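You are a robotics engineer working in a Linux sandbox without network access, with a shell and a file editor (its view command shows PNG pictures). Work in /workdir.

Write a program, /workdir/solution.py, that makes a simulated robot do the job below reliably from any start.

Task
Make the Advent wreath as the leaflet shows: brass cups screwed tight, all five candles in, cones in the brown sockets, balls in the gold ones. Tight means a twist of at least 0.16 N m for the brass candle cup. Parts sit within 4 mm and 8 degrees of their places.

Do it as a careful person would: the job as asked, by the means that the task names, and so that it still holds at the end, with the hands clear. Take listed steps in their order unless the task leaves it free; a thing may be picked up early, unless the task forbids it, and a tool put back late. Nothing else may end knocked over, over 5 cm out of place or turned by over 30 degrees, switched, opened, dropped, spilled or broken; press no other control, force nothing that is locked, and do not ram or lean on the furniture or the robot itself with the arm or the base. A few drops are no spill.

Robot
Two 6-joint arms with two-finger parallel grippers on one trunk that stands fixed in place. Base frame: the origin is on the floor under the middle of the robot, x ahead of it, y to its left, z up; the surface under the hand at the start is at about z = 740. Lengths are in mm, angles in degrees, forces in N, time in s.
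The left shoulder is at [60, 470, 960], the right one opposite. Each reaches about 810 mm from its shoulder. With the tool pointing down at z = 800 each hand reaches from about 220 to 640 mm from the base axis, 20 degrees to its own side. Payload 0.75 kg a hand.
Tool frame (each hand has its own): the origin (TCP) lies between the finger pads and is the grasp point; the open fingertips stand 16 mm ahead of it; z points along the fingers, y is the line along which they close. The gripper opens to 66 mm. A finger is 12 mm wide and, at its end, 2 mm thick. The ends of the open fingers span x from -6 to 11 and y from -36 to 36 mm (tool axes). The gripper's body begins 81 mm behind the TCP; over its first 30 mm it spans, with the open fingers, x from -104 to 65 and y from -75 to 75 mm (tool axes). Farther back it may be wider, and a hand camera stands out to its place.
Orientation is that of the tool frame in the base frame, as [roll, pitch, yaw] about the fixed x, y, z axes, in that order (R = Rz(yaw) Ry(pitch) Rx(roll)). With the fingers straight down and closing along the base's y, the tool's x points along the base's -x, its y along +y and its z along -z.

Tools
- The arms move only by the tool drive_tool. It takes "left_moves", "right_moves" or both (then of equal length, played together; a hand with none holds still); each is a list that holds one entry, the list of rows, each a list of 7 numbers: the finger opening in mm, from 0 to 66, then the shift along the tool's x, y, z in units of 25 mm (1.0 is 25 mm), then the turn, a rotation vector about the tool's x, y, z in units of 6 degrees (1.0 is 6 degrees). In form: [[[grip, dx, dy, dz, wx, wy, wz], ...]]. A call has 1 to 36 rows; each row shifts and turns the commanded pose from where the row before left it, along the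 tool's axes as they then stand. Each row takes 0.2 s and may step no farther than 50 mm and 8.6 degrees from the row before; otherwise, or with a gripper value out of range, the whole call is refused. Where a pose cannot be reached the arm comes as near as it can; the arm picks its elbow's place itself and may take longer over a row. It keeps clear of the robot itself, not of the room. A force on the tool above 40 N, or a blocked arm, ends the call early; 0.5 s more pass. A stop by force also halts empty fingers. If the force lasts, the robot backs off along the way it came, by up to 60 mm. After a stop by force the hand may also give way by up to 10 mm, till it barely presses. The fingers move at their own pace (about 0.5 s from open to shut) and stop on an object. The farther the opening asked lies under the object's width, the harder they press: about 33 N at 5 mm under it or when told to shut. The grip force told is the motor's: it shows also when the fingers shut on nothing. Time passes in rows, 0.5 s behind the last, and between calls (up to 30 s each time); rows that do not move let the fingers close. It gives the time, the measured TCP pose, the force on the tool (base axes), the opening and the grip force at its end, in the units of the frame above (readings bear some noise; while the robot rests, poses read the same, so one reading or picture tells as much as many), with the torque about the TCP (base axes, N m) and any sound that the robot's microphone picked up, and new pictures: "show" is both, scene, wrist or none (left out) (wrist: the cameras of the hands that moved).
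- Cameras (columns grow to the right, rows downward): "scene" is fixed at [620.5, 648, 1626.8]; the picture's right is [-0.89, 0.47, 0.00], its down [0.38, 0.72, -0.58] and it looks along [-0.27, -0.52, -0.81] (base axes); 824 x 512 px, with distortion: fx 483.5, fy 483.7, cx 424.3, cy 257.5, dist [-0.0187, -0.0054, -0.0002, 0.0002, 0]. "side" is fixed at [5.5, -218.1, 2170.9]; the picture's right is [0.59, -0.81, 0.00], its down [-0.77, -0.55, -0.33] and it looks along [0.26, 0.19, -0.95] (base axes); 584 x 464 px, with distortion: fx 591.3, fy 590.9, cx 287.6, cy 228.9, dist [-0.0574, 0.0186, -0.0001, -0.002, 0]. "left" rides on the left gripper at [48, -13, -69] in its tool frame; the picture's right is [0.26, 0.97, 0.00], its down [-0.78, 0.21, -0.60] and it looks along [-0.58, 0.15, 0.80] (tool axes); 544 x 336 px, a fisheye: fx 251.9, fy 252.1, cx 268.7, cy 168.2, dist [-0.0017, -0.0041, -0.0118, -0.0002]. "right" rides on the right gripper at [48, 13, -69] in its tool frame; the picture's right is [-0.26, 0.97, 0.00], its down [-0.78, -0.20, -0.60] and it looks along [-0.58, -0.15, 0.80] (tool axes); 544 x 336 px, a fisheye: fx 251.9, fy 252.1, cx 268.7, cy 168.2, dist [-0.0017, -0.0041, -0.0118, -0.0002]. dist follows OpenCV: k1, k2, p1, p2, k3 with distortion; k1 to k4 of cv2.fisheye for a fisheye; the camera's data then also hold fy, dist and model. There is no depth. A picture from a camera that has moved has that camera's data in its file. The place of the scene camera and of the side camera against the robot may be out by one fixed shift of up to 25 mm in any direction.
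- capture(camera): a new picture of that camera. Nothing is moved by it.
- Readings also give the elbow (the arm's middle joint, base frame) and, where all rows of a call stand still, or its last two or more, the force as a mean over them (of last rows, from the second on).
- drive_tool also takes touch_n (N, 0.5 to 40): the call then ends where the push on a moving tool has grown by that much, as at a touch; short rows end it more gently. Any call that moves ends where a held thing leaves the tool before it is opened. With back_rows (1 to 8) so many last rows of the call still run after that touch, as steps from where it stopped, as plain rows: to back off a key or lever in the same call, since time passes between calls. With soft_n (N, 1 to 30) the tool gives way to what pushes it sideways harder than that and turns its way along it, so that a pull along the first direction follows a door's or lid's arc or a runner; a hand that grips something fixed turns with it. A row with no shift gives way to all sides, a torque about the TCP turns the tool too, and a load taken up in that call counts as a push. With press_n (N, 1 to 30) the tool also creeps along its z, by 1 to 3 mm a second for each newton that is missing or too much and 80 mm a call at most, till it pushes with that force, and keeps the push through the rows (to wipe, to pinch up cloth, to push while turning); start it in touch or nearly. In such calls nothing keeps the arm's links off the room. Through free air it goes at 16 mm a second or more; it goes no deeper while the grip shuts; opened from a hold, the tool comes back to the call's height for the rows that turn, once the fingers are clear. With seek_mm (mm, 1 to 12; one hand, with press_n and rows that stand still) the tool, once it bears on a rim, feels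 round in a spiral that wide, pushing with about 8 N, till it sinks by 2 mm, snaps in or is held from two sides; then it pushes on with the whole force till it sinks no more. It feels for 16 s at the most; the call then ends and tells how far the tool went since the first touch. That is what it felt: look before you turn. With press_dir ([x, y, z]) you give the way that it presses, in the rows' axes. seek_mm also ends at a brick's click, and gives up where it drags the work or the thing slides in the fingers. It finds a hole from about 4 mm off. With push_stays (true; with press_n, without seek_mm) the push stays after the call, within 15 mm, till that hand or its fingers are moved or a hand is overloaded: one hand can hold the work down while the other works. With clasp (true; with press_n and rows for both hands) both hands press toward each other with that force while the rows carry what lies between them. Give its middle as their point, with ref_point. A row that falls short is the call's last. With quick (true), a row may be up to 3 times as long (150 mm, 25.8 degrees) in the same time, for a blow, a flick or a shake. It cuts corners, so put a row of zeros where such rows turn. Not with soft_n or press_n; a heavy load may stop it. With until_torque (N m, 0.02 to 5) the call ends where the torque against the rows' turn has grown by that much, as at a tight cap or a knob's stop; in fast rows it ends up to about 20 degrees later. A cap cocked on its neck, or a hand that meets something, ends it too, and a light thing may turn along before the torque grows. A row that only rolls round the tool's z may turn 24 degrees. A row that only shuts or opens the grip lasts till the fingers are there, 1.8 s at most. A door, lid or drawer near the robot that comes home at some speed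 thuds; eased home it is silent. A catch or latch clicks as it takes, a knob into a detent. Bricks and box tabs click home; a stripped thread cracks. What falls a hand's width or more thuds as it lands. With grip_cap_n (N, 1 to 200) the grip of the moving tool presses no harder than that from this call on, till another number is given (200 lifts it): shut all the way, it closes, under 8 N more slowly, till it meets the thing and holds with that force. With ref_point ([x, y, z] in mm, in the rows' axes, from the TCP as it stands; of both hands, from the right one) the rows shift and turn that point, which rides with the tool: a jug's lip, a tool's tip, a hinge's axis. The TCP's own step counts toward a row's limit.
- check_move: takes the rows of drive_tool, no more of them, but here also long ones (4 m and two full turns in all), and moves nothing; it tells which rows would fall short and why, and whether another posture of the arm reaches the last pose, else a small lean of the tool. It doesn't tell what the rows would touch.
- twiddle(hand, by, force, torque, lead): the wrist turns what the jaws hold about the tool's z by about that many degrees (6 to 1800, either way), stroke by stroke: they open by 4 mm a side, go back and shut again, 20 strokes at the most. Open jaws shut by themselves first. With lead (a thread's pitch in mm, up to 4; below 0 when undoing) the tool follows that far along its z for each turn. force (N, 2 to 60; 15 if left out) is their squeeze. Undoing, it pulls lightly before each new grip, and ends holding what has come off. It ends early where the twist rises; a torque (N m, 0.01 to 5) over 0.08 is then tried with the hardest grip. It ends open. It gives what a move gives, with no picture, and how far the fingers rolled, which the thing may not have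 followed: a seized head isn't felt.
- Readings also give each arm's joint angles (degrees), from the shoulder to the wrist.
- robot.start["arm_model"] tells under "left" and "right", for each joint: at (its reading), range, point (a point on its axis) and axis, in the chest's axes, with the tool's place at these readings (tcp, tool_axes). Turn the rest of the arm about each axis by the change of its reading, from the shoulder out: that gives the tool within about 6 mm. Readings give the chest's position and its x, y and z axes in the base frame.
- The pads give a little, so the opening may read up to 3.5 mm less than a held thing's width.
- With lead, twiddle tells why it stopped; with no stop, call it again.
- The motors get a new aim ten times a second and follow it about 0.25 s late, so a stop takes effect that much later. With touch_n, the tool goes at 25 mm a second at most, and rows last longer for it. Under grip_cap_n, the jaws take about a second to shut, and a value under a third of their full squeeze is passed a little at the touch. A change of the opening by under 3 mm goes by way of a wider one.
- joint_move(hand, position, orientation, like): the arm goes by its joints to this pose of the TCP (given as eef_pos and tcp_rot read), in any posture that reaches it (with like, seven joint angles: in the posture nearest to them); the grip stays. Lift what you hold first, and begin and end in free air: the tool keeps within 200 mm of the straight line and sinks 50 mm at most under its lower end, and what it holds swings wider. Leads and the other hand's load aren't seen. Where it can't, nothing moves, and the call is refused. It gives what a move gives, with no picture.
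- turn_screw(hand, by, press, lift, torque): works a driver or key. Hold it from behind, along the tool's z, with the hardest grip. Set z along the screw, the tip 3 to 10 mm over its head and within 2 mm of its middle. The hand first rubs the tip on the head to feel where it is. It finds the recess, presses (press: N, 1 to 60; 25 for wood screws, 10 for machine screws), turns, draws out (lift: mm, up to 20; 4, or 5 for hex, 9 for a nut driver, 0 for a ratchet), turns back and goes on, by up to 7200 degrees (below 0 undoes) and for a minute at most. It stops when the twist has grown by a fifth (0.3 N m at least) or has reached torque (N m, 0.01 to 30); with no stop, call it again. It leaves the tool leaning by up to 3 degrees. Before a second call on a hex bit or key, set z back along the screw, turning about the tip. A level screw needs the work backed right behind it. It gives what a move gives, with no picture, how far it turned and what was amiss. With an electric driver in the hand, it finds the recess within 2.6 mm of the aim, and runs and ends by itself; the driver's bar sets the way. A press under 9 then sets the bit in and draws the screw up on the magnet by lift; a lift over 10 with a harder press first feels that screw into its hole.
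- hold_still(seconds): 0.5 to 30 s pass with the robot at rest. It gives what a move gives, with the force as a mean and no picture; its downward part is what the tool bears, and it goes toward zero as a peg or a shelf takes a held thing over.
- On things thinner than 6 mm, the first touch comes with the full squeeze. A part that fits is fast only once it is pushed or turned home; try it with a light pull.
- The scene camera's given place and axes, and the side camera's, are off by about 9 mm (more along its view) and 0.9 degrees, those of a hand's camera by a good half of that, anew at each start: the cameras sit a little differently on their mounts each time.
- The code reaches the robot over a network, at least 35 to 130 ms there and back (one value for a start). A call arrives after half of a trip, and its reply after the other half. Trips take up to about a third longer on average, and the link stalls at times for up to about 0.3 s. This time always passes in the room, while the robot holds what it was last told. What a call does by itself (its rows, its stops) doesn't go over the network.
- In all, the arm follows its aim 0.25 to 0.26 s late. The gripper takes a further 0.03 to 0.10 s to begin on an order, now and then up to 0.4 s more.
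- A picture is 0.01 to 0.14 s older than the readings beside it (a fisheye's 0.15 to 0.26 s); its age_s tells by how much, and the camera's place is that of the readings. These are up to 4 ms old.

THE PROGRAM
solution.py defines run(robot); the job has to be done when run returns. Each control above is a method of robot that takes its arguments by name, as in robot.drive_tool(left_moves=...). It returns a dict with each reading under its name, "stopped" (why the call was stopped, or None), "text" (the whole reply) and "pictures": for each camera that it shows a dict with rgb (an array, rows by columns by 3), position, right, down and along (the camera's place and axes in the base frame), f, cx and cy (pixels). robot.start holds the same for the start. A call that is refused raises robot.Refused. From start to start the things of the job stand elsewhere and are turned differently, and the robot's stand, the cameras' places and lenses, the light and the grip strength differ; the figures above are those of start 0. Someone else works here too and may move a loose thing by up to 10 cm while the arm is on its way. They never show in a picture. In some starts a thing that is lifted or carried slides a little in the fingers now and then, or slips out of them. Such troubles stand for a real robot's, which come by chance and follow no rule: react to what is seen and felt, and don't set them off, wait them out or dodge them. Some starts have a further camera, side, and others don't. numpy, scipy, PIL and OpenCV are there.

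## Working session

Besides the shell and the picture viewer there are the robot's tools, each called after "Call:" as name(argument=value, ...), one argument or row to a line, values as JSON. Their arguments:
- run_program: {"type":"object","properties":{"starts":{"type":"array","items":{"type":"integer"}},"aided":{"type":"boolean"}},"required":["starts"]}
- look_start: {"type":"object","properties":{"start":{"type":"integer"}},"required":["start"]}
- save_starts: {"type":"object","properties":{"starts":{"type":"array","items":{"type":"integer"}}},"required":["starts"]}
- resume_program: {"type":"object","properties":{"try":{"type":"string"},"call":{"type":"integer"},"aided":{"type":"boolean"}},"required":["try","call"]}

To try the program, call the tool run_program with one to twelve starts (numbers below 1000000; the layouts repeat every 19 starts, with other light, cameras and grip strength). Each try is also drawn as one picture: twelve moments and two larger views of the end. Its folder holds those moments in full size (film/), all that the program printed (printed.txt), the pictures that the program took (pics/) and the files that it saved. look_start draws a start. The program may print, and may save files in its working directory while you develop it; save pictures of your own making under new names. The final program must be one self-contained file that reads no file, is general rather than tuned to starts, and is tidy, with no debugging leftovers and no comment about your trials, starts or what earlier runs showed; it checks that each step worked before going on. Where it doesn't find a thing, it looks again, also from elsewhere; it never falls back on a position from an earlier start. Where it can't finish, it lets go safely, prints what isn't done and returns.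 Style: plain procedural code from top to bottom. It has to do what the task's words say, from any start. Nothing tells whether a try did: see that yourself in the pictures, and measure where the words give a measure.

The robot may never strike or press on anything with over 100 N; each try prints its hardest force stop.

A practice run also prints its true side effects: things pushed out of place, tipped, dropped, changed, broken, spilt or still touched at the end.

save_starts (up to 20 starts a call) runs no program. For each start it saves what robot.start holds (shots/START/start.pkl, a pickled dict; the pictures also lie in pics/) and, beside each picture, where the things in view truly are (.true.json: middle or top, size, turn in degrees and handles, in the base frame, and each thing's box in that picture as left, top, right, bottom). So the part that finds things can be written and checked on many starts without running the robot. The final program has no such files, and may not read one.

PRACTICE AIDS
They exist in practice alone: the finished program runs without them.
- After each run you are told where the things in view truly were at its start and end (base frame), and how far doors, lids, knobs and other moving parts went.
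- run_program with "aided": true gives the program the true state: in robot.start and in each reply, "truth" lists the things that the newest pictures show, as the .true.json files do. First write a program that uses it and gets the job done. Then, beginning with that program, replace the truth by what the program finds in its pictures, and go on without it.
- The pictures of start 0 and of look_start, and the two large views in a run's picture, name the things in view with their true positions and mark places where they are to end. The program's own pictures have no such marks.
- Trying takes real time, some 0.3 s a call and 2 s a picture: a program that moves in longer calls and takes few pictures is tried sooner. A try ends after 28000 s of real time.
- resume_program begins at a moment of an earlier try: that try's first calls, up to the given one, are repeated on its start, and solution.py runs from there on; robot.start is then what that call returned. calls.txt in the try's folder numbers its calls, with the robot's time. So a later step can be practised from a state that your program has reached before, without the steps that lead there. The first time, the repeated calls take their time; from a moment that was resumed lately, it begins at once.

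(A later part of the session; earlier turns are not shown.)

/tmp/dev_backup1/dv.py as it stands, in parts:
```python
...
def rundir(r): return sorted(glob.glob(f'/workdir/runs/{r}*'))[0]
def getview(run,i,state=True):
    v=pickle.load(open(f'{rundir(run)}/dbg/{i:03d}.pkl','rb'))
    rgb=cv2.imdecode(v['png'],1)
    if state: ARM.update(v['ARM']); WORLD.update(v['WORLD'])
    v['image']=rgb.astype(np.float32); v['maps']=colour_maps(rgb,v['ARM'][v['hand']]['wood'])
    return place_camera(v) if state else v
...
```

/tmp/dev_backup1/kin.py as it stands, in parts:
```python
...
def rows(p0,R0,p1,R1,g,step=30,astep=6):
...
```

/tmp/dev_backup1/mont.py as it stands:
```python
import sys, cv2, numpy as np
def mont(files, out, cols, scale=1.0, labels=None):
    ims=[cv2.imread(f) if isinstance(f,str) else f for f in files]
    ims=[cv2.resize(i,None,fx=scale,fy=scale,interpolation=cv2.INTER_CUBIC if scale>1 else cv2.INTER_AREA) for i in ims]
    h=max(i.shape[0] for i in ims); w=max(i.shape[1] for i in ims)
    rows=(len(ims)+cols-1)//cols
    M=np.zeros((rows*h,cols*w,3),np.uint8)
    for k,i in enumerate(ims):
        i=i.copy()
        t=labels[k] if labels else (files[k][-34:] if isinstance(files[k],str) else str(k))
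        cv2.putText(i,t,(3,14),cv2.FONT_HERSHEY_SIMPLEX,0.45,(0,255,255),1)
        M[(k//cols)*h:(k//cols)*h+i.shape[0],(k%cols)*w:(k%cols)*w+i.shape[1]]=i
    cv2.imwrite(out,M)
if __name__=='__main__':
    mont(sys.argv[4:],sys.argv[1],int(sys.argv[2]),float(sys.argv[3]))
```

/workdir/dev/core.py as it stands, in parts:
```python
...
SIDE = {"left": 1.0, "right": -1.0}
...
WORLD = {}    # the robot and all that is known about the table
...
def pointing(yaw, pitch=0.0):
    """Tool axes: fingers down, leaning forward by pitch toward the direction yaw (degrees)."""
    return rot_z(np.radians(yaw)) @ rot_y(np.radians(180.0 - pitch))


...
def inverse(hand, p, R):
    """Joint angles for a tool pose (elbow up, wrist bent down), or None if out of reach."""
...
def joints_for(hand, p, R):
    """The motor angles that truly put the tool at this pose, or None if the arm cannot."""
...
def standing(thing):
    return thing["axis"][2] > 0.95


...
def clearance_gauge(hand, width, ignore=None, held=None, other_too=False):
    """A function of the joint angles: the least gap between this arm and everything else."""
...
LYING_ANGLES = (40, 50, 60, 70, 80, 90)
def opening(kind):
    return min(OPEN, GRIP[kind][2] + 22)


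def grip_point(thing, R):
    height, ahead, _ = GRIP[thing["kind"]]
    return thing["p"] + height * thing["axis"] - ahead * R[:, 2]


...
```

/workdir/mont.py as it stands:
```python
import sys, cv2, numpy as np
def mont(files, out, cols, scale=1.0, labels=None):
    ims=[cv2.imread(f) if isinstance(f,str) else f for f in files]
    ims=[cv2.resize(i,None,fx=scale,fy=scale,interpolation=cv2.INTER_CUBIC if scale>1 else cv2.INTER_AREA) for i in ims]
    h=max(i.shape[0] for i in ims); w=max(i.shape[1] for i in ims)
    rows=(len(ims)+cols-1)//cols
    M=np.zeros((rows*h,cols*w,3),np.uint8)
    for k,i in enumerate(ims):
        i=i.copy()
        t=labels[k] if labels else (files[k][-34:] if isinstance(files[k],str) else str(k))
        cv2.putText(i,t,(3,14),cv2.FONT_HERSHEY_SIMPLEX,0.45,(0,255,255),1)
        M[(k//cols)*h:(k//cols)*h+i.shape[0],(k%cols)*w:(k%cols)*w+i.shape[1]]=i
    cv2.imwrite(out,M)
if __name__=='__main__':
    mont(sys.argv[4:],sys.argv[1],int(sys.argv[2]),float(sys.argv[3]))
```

View /workdir/v/m1.png

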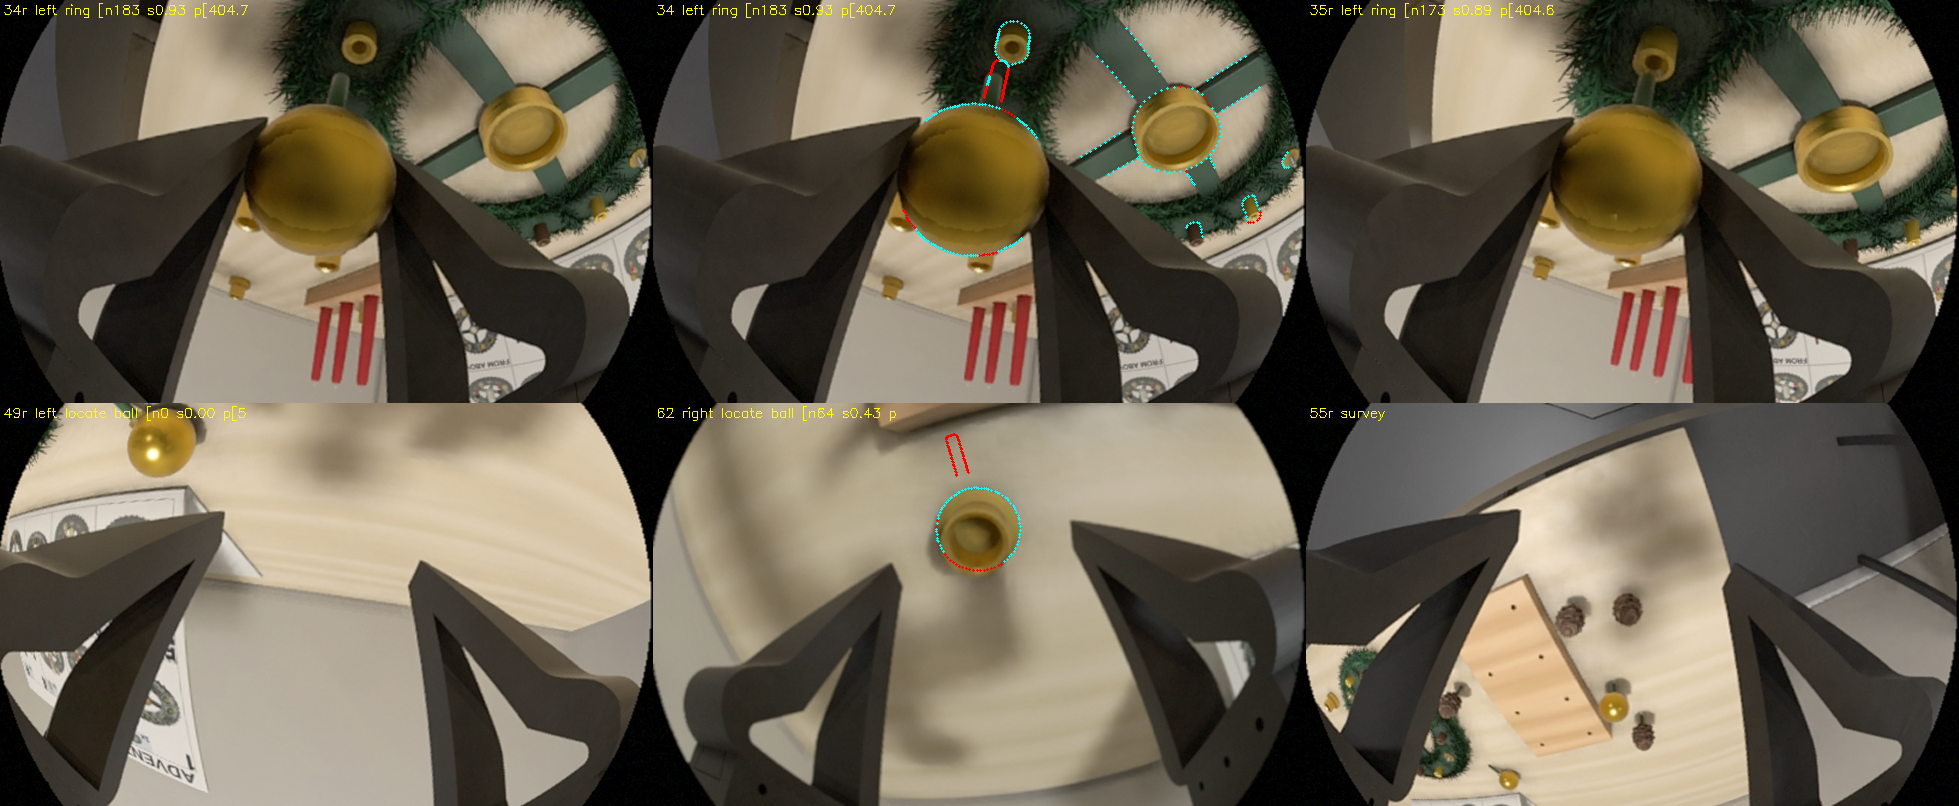

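```bash
cd /workdir/dev; cat > sm <<'E'
#!/bin/bash
# sm RUN [extra exclude] [width]: one line per part
./lg $1 " ring |locate|routes|box|leaflet|held|lower|push|stroke${2:+|$2}" 150 | cut -d' ' -f1,3- | sed -E 's/\[\(.fir wr.*//; s/sp\[[^]]*\]//' | awk '{printf "%s; ", $0} /placed|TROUBLE|tight/{print ""}' | sed -E 's/c[0-9]+ try [a-z]+ /t/g; s/c[0-9]+ (gripped|place) /\1 /g' | cut -c1-${3:-330}
E
chmod +x sm; ./sm 014_start0; echo; ./sm 014_start3
```

```text
c97 pick right cup [280.55 -501.88 739.66] None 0; gripped 27.60 33.30; place right cup 8 True; t0 2.18; t1 3.00; t2 1.87; t3 -1.45; t4 3.68; c156 #40 placed cup [n99 s0.89 p[303.5 -78.6 766. ] ] [0.07 -0.19 3.99] 0.24 ; 
c185 twists [0.16 0.16 0.22 0.24 0.27] 0.12 [-1.7 -1.2 -2.4 -0.03 -0.05 0.39]; c190 tight ; 
c190 pick right cup [635.22 -254.78 739.78] None 12; c194 TROUBLE a cup is not where it was thought to be; 
c236 pick right cup [590.45 -227.45 739.8 ] None 0; gripped 27.90 32.80; place right cup 11 True; t0 4.40; c264 #62 placed cup [n85 s0.76 p[475.2 -76.2 765. ] ] [0.14 0. 2.95] 0.54 ; 
c295 twists [0.18 0.19 0.23 0.22 0.25] 0.08 [-2.6 -3.6 -4.2 0.07 -0.03 0.33]; c300 tight ; 
c310 spread 41.70 0.10 [0.74 -0.78 1.64]; c311 turned 120 46.10 [-0.1 -0.5 2.7 -0.05 -0.03 -0.58] [2.63 -0.98 4.83]; c318 pick right cup [405.05 -284.01 739.58] None 0; gripped 27.60 32.90; place right cup 2 True; c330 TROUBLE a part slipped out of the right hand; 
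c372 pick right cup [381.69 -236.83 739.48] None 0; gripped 28.00 32.60; place right cup 2 True; t0 5.09; c397 #88 placed cup [n78 s0.68 p[276.6 -32.8 764.2] ] [-0.32 0.81 2.21] 2.24 ; 
c427 twists [0.15 0.21 0.29 0.26] 0.09 [-0.7 -1.9 -3.5 0.1 0.01 0.35]; c432 tight ; 
c450 twists [0.17 0.27 0.28] 0.10 [-1.6 -3.6 -3.7 -0.08 0.1 0.38]; c455 tight ; 
c463 spread 38.40 0.00 [0.02 -0.43 -1.25]; c464 turned -152.64 46.50 [2.1 2.7 3. -0.06 0.12 0.58] [0.91 2.45 4.73]; c468 pick right candle [484.32 -404.45 745.14] None 10; gripped 16.00 33.00; place right candle 8 False; t0 22.81; c499 #102 placed candle [n143 s0.94 p[297.3 -67.9 775.6] ] [0.07 0.82 0.56] 0.14 ; 
c500 pick left candle [297.19 -68.76 775. ] 8 10; gripped 16.10 33.60; place left candle 2 True; t0 30.26; c536 #109 placed candle [n7 s0.04 p[482.8 89.5 774.9] ] [0.63 0.77 -0.06] 1.18 ; 
c541 END; 

c97 pick right cup [346.55 -438.53 739.84] None 0; gripped 27.30 23.10; place right cup 5 True; t0 5.30; c126 #36 placed cup [n103 s0.92 p[344.3 18.2 765.1] ] [0.17 0.3 3.05] 0.55 ; 
c156 twists [0.12 0.17 0.21 0.22 0.25 0.27] 0.12 [-1.3 -1.9 -4. 0.03 -0.07 0.39]; c161 tight ; 
c161 pick right cup [415.58 -364.93 739.87] None 0; c165 TROUBLE a cup is not where it was thought to be; 
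c207 pick right cup [379.25 -279.39 740.01] None 0; gripped 28.20 23.30; place right cup 8 True; t0 3.23; t1 4.63; c243 #59 placed cup [n94 s0.90 p[337.7 -157.5 765. ] ] [-0.17 0.15 2.95] 1.35 ; 
c272 twists [0.14 0.15 0.23 0.19 0.28] 0.12 [-1.3 -0.5 -0.7 -0.17 -0.01 0.4 ]; c277 tight ; 
c277 pick right cup [256.63 -330.01 739.86] None 0; gripped 27.40 22.60; place right cup 11 True; t0 -1.12; t2 -2.04; t4 -2.61; t5 -2.76; t7 -2.49; t8 1.07; t9 -2.97; t10 -2.80; t11 -1.68; c383 TROUBLE the cup did not go into its place; 
c429 pick right cup [255.87 -333.86 740. ] None 0; gripped 27.40 22.70; place right cup 11 True; t0 -0.71; t3 -2.75; t4 -2.52; t5 -2.76; t7 -2.10; t8 1.92; t10 -1.35; t11 -2.21; c538 END; 
```

```bash
cd /workdir/dev; ./lg 014_start3 'routes|box|leaflet|held' 200 | awk '/^c(29[0-9]|30[0-9]|31[0-9]) /' | sed -E 's/ t[0-9]+ / /' | cut -c1-130; ./lg 014_start0 'routes|box|leaflet|held' 200 | awk '/^c(30[0-9]|31[0-8]|372|46[0-8]) /' | sed -E 's/ t[0-9]+ / /' | cut -c1-130; grep -E '^c372 .*seated\? cup' ../runs/014_start0/debug.txt | cut -c1-120
```

```text
c291 #66 right ring [n42 s0.58 p[429.4 -71. 740.4] sp[0.4 0.9 1. ]] [0.03 -0.05 -2.32]
c294 #67 right ring [n41 s0.63 p[428.8 -69.5 740.3] sp[0.3 0.9 1.1]] [-0. -0.01 -2.74]
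c299 lower [1.29 0.74 1.12] [-1.7 -2.5 3.9] 27.50 
c299 try cup 0 -1.12
c302 #68 right ring [n31 s0.48 p[428.9 -68.8 740.3] sp[0.4 1.3 1.2]] [0.02 0.01 -2.97]
c305 #69 right ring [n40 s0.57 p[428.9 -69.5 739.9] sp[0.5 1. 1.2]] [0.01 -0.01 -2.58]
c308 #70 right ring [n32 s0.51 p[429.1 -69.5 740.4] sp[0.4 1.2 1.1]] [0.02 0.04 -3. ]
c313 lower [0.39 1.41 2.44] [-3.4 -2.4 1.7] 27.40 
c314 lower [0.47 0.97 2.04] [-4.2 -3.5 5.6] 27.40 
c314 try cup 2 -2.04
c317 #71 right ring [n30 s0.49 p[428.8 -68.7 740.7] sp[0.4 1.3 1.2]] [0.05 0.03 -3.03]
c300 #65 right ring [n140 s0.81 p[388.3 10.1 739.6] sp[0.2 0.3 0.5]] [-0.13 0.19 0.82]
c300 tight [('fir wr', [391.0, 10.0, 759.0], -180.0, 0, [740.0, 778.0])]
c304 #66 right ring [n262 s0.88 p[388.4 10.7 739.8] sp[0.1 0.1 0.2]] [0.06 0.05 0.67]
c310 spread 41.70 0.10 [0.74 -0.78 1.64]
c311 turned 120 46.10 [-0.1 -0.5 2.7 -0.05 -0.03 -0.58] [2.63 -0.98 4.83]
c315 #67 right ring [n62 s0.20 p[392.8 6.3 740.4] sp[0.2 0.3 0.5]] [0.05 -0.06 118.69]
c318 find ring [n122 s0.72 p[392.2 6.4 740.1] sp[0.5 0.6 1.3]] [1.42 -0.47 154.33]
c318 pick right cup [405.05 -284.01 739.58] None 0
c372 find ring [n713 s0.71 p[392.3 5.9 740.8] sp[0.2 0.2 0.4]] [0.31 0.11 154.17]
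c372 pick right cup [381.69 -236.83 739.48] None 0
c463 spread 38.40 0.00 [0.02 -0.43 -1.25]
c464 turned -152.64 46.50 [2.1 2.7 3. -0.06 0.12 0.58] [0.91 2.45 4.73]
c468 #96 right ring [n264 s0.84 p[389.6 11.2 739.9] sp[0.1 0.1 0.2]] [0.01 0.19 -4.31]
c468 pick right candle [484.32 -404.45 745.14] None 10
c372 t522  seated? cup 2 False [n0 s0.00 p[277.1 -34.1 762. ] sp[3. 3. 2.]] 0.00
c372 t522  seated? cup 5 False [n97 s0.72 p[ 433.5 -108.8  762.1] sp[0.5 0.4 1. ]] 0.62
c372 t522  seated? cup 8 True [n87 s0.73 p[507.9  46.7 762.4] sp[0.7 0.4 0.9]] 0.61
c372 t522  seated? cup 11 True [n0 s0.00 p[352.3 121.1 762. ] sp[3. 3. 2.]] 0.00
```

```bash
cd /workdir/dev; python3 dv.py 014_start3 2 1.2 67 68r; cp ../v/m1.png ../v/m2.png; python3 dv.py 014_start0 2 1.2 66 67; python3 - <<'E'
import cv2,numpy as np
a=cv2.imread('/workdir/v/m2.png');b=cv2.imread('/workdir/v/m1.png');cv2.imwrite('/workdir/v/m1.png',np.vstack([a,b]))
E
```

```text
(no output)
```

View /workdir/v/m1.png

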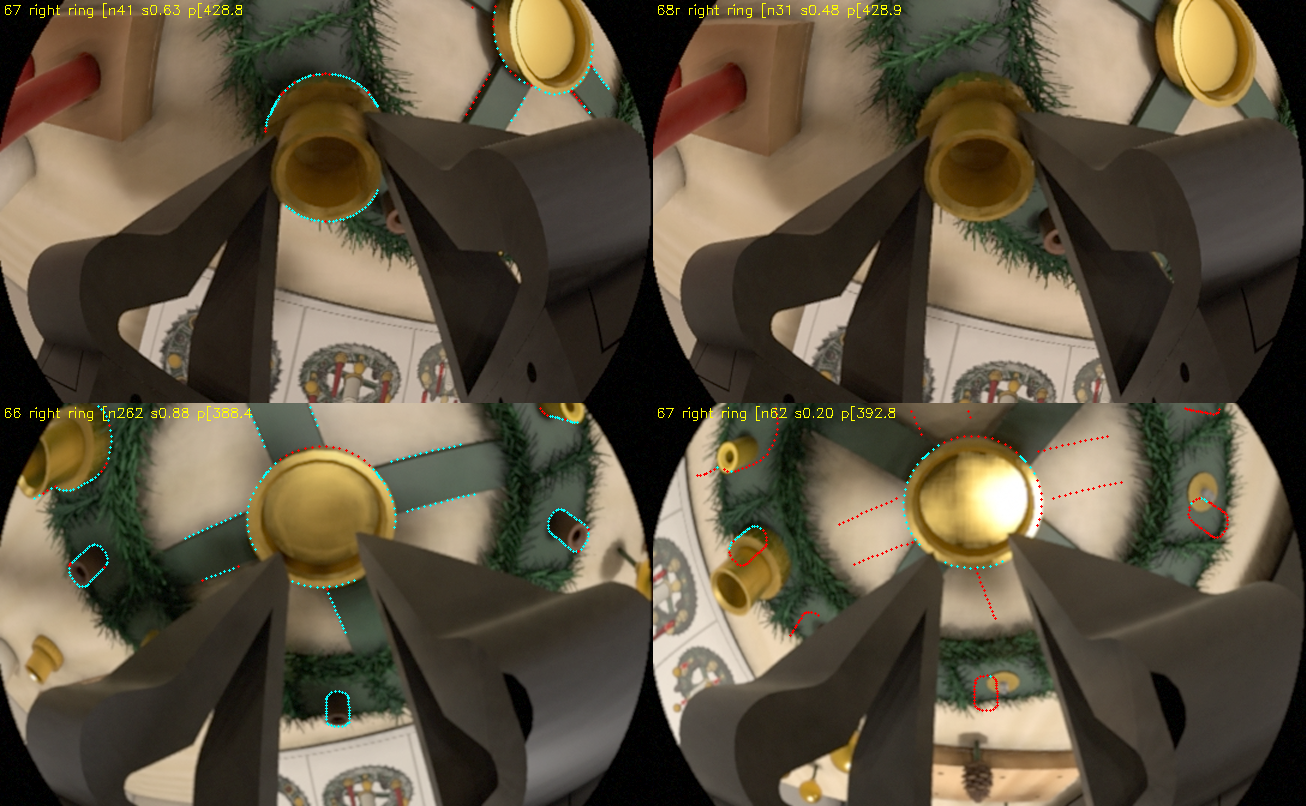

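```bash
cd /workdir/dev; cat > g1.py <<'E'
import re,glob,numpy as np,sys
np.set_printoptions(suppress=True,precision=1,linewidth=200)
kind,h=sys.argv[1],float(sys.argv[2]); rows=[]
for f in sum([glob.glob('/workdir/runs/%s*/debug.txt'%r) for r in sys.argv[3:]],[]):
    L=open(f).read().split('\n'); fresh=False
    for l in L:
        if 'gripped' in l: fresh=True
        if ' held '+kind in l and fresh:
            fresh=False
            v=[np.array(x.split(),float) for x in re.findall(r'\[([-0-9. e]+)\]',l)][-3:]
            c=v[1]+h*v[2]; b=v[0]; z0=b[2]-np.sqrt(max(0,h*h-b[0]**2))
            rows.append((z0,c[0],c[1],c[2],np.degrees(v[2][1]),float(l.split()[-1])))
        elif ' held ' in l: fresh=False
R=np.array(sorted(rows,key=lambda r:r[3]))
print(R[::max(1,len(R)//22)])
E
python3 g1.py ball 48 014; python3 g1.py cone 40 014
```

```text
[[ 2.5 -0.4  0.4 -4.2 17.2 32.1]
 [ 3.3  1.3  0.3 -0.2 -3.4 33.8]
 [ 0.5 -1.5  0.3  0.4 -0.6 33.7]
 [ 0.3 -0.6 -0.6  0.7  2.3 33.8]
 [ 2.2  2.3  0.1  1.  -1.1 34.6]
 [ 1.6  0.1  0.3  1.2  3.4 34.3]
 [ 1.3 -0.4  0.3  1.3  2.9 34.4]
 [ 1.3 -1.4  0.4  1.4  2.9 33.8]
 [ 1.4 -0.   0.2  1.5 -1.1 34.6]
 [ 2.3  0.3  0.5  1.8 -0.6 34.9]
 [ 2.5  0.6  0.2  1.9  0.  33.9]
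 [ 2.3  0.3  0.6  2.   1.1 34.9]
 [ 2.5  0.7  0.2  2.1  1.1 34.8]
 [ 3.4  1.1  0.2  2.2  0.  35. ]
 [ 3.3  1.   0.2  2.4 -1.7 34.3]
 [ 3.1  0.8  0.1  2.5  0.6 36. ]
 [ 2.6  0.4 -0.1  2.5  0.  35.3]
 [ 2.8  1.   0.4  2.6  0.6 35.7]
 [ 4.   0.7  0.4  2.9  1.7 35.3]
 [ 3.1  0.6  0.5  3.   2.3 35.9]
 [ 3.2 -0.2  0.4  3.1 -1.7 35.9]
 [ 3.1 -0.3  0.3  3.3 -0.6 35.5]
 [ 3.6  0.7 -0.1  3.4 -0.6 35.8]
 [ 5.3  2.   0.   4.6 -2.3 35.5]]
[[ 3.3 -1.7  0.   2.5 -0.6 30.6]
 [ 4.6  0.6  0.7  2.6  0.6 30.5]
 [ 5.7  2.4  0.4  2.8  0.6 30.8]
 [ 3.9 -0.6  0.5  2.9  0.  30.6]
 [ 2.9 -0.5  0.5  3.1 -1.1 30.8]
 [ 4.5 -0.  -0.6  3.2  1.7 31.5]
 [ 3.8  0.4 -0.6  3.4  4.6 31. ]
 [ 3.4 -0.   0.4  3.6 -0.6 30.9]
 [ 3.  -0.9  0.4  3.7  0.  30.6]
 [ 2.6 -1.3  0.3  3.7 -0.6 31.3]]
```

```bash
cd /workdir/dev; grep -h SLID ../runs/014_*/debug.txt | grep -v -E 'c(209|302) ' | sed -E 's/ +/ /g; s/\[ /[/g; s/\[n[^]]*\][^]]*\]\]//' | cut -c1-150 | head -12; cat > g2.py <<'E'
from dv import *
import core
for run,i,kind in (('014_start5',61,'ball'),('014_start1',96,'ball')):
    import os
    L=[l for l in open(rundir(run)+'/debug.txt') if 'surveyed' in l]
    i=int(L[-1].split('#')[1].split()[0]); getview(run,i)
    for t in WORLD['things']:
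        if t['kind']==kind and t['place'] is None:
            print(run,t['p'],t['axis'],t['share'])
            if not standing(t):
                for hand in SIDE:
                    for angle in LYING_ANGLES:
                        x,y,z=t['axis']; R=pointing(np.degrees(np.arctan2(y,x)),angle-np.degrees(np.arccos(z)))
                        q=joints_for(hand,grip_point(t,R),R); qi=inverse(hand,grip_point(t,R),R)
                        print('  ',hand,angle,None if qi is None else np.degrees(qi).round(),None if q is None else round(clearance_gauge(hand,opening(kind),t)(q),1))
E
python3 g2.py
```

```text
c114 t153 #34 right held cup  [66, 90] SLID [1.68 0.34 36.02] [2.59 0.29 34.5 ] [0.02 0.01 -1. ] 27.80
c132 t168 #37 right held cup  [65, 100] SLID [2.59 0.29 34.5 ] [1.34 0.23 34.61] [0.08 0.01 -1. ] 27.70
c140 t175 #38 right held cup  [49, 92] SLID [1.34 0.23 34.61] [-0.23 0.13 34.99] [0.12 0.01 -0.99] 27.50
c161 t210 #43 left held cone  [101, 122] SLID [19.53 0.69 37.72] [12.49 2.04 40.7 ] [-0.37 -0.04 -0.93] 31.30
c230 t284 #57 left held cone  [102, 125] SLID [13.12 1.26 40.69] [5.58 2.16 39.29] [-0.12 -0.06 -0.99] 31.10
c251 t315 #62 left held cone  [56, 129] SLID [19.89 0.43 37.68] [16.1 1.08 36.84] [-0.46 -0.01 -0.89] 30.40
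c272 t332 #65 left held cone  [100, 130] SLID [16.1 1.08 36.84] [22.77 0.46 30.9 ] [-0.65 0.01 -0.76] 30.10
c540 t635 #115 left held ball  [76, 107] SLID [13.68 -2.58 46.85] [13.64 -11.78 45. ] [-0.29 0.25 -0.92] 34.00
c543 t637 #116 left held ball  [58, 107] SLID [13.64 -11.78 45. ] [14.06 -3.81 46.22] [-0.3 0.09 -0.95] 34.00
c613 t707 #130 left held ball  [91, 113] SLID [13.99 -0.87 47.65] [15.33 -1.4 47.31] [-0.32 0.03 -0.95] 34.40
c661 t754 #138 left held ball  [75, 93] SLID [16.49 -0.36 46.96] [16.28 0.04 46.22] [-0.33 0.01 -0.95] 34.40
c683 t775 #144 left held ball  [95, 115] SLID [15.7 0.94 47.35] [17.34 0.53 46.74] [-0.36 -0.01 -0.93] 34.80
014_start5 [450.01 328.46 740.16] [0. 0. 1.] 0.8345323741007195
014_start5 [312.29 162.81 742.32] [ 0.01 -0.94  0.34] 0.5906976744186047
   left 40 [-61.  51.  73.  14.  83.  24.] -1.2
   left 50 [-59.  45.  83.  11.  70.  25.] -3.4
   left 60 [-57.  39.  91.   6.  58.  29.] -2.1
   left 70 [-54.  35. 100.   0.  45.  35.] -1.7
   left 80 [-52.  32. 107. -11.  34.  46.] -1.1
   left 90 [-48.  30. 114. -32.  25.  69.] -1.5
   right 40 [ 62.  57.  61.  23.  37. 136.] -1.2
   right 50 [ 64.  62.  47.  11.  53. 148.] -3.4
   right 60 None None
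   right 70 None None
   right 80 None None
   right 90 None None
014_start5 [548.12  33.37 741.23] [0.68 0.64 0.34] 0.41342281879194637
   left 40 None None
   left 50 None None
   left 60 None None
   left 70 None None
   left 80 None None
   left 90 None None
   right 40 None None
   right 50 None None
   right 60 None None
   right 70 None None
   right 80 None None
   right 90 None None
014_start1 [231.22 467.32 740.03] [0. 0. 1.] 0.8560606060606061
014_start1 [255.47 209.42 739.54] [0. 0. 1.] 0.8106060606060606
014_start1 [358.48 183.91 739.82] [0. 0. 1.] 0.8425925925925926
014_start1 [496.9   49.22 740.94] [0.21 0.92 0.34] 0.500763358778626
   left 40 [-31.  56.  62. -35.  57. -89.] -12.3
   left 50 [ -34.   57.   58.  -22.   60. -101.] -12.7
   left 60 [ -37.   59.   51.  -10.   66. -110.] -11.0
   left 70 [ -40.   64.   42.   -0.   74. -117.] -8.9
   left 80 [ -43.   72.   25.    9.   88. -121.] None
   left 90 None None
   right 40 None None
   right 50 None None
   right 60 None None
   right 70 None None
   right 80 None None
   right 90 None None
```

```bash
cd /workdir/dev; python3 dv.py 014_start1 3 1.2 61 62 65 61r 62r 65r
```

```text
(no output)
```

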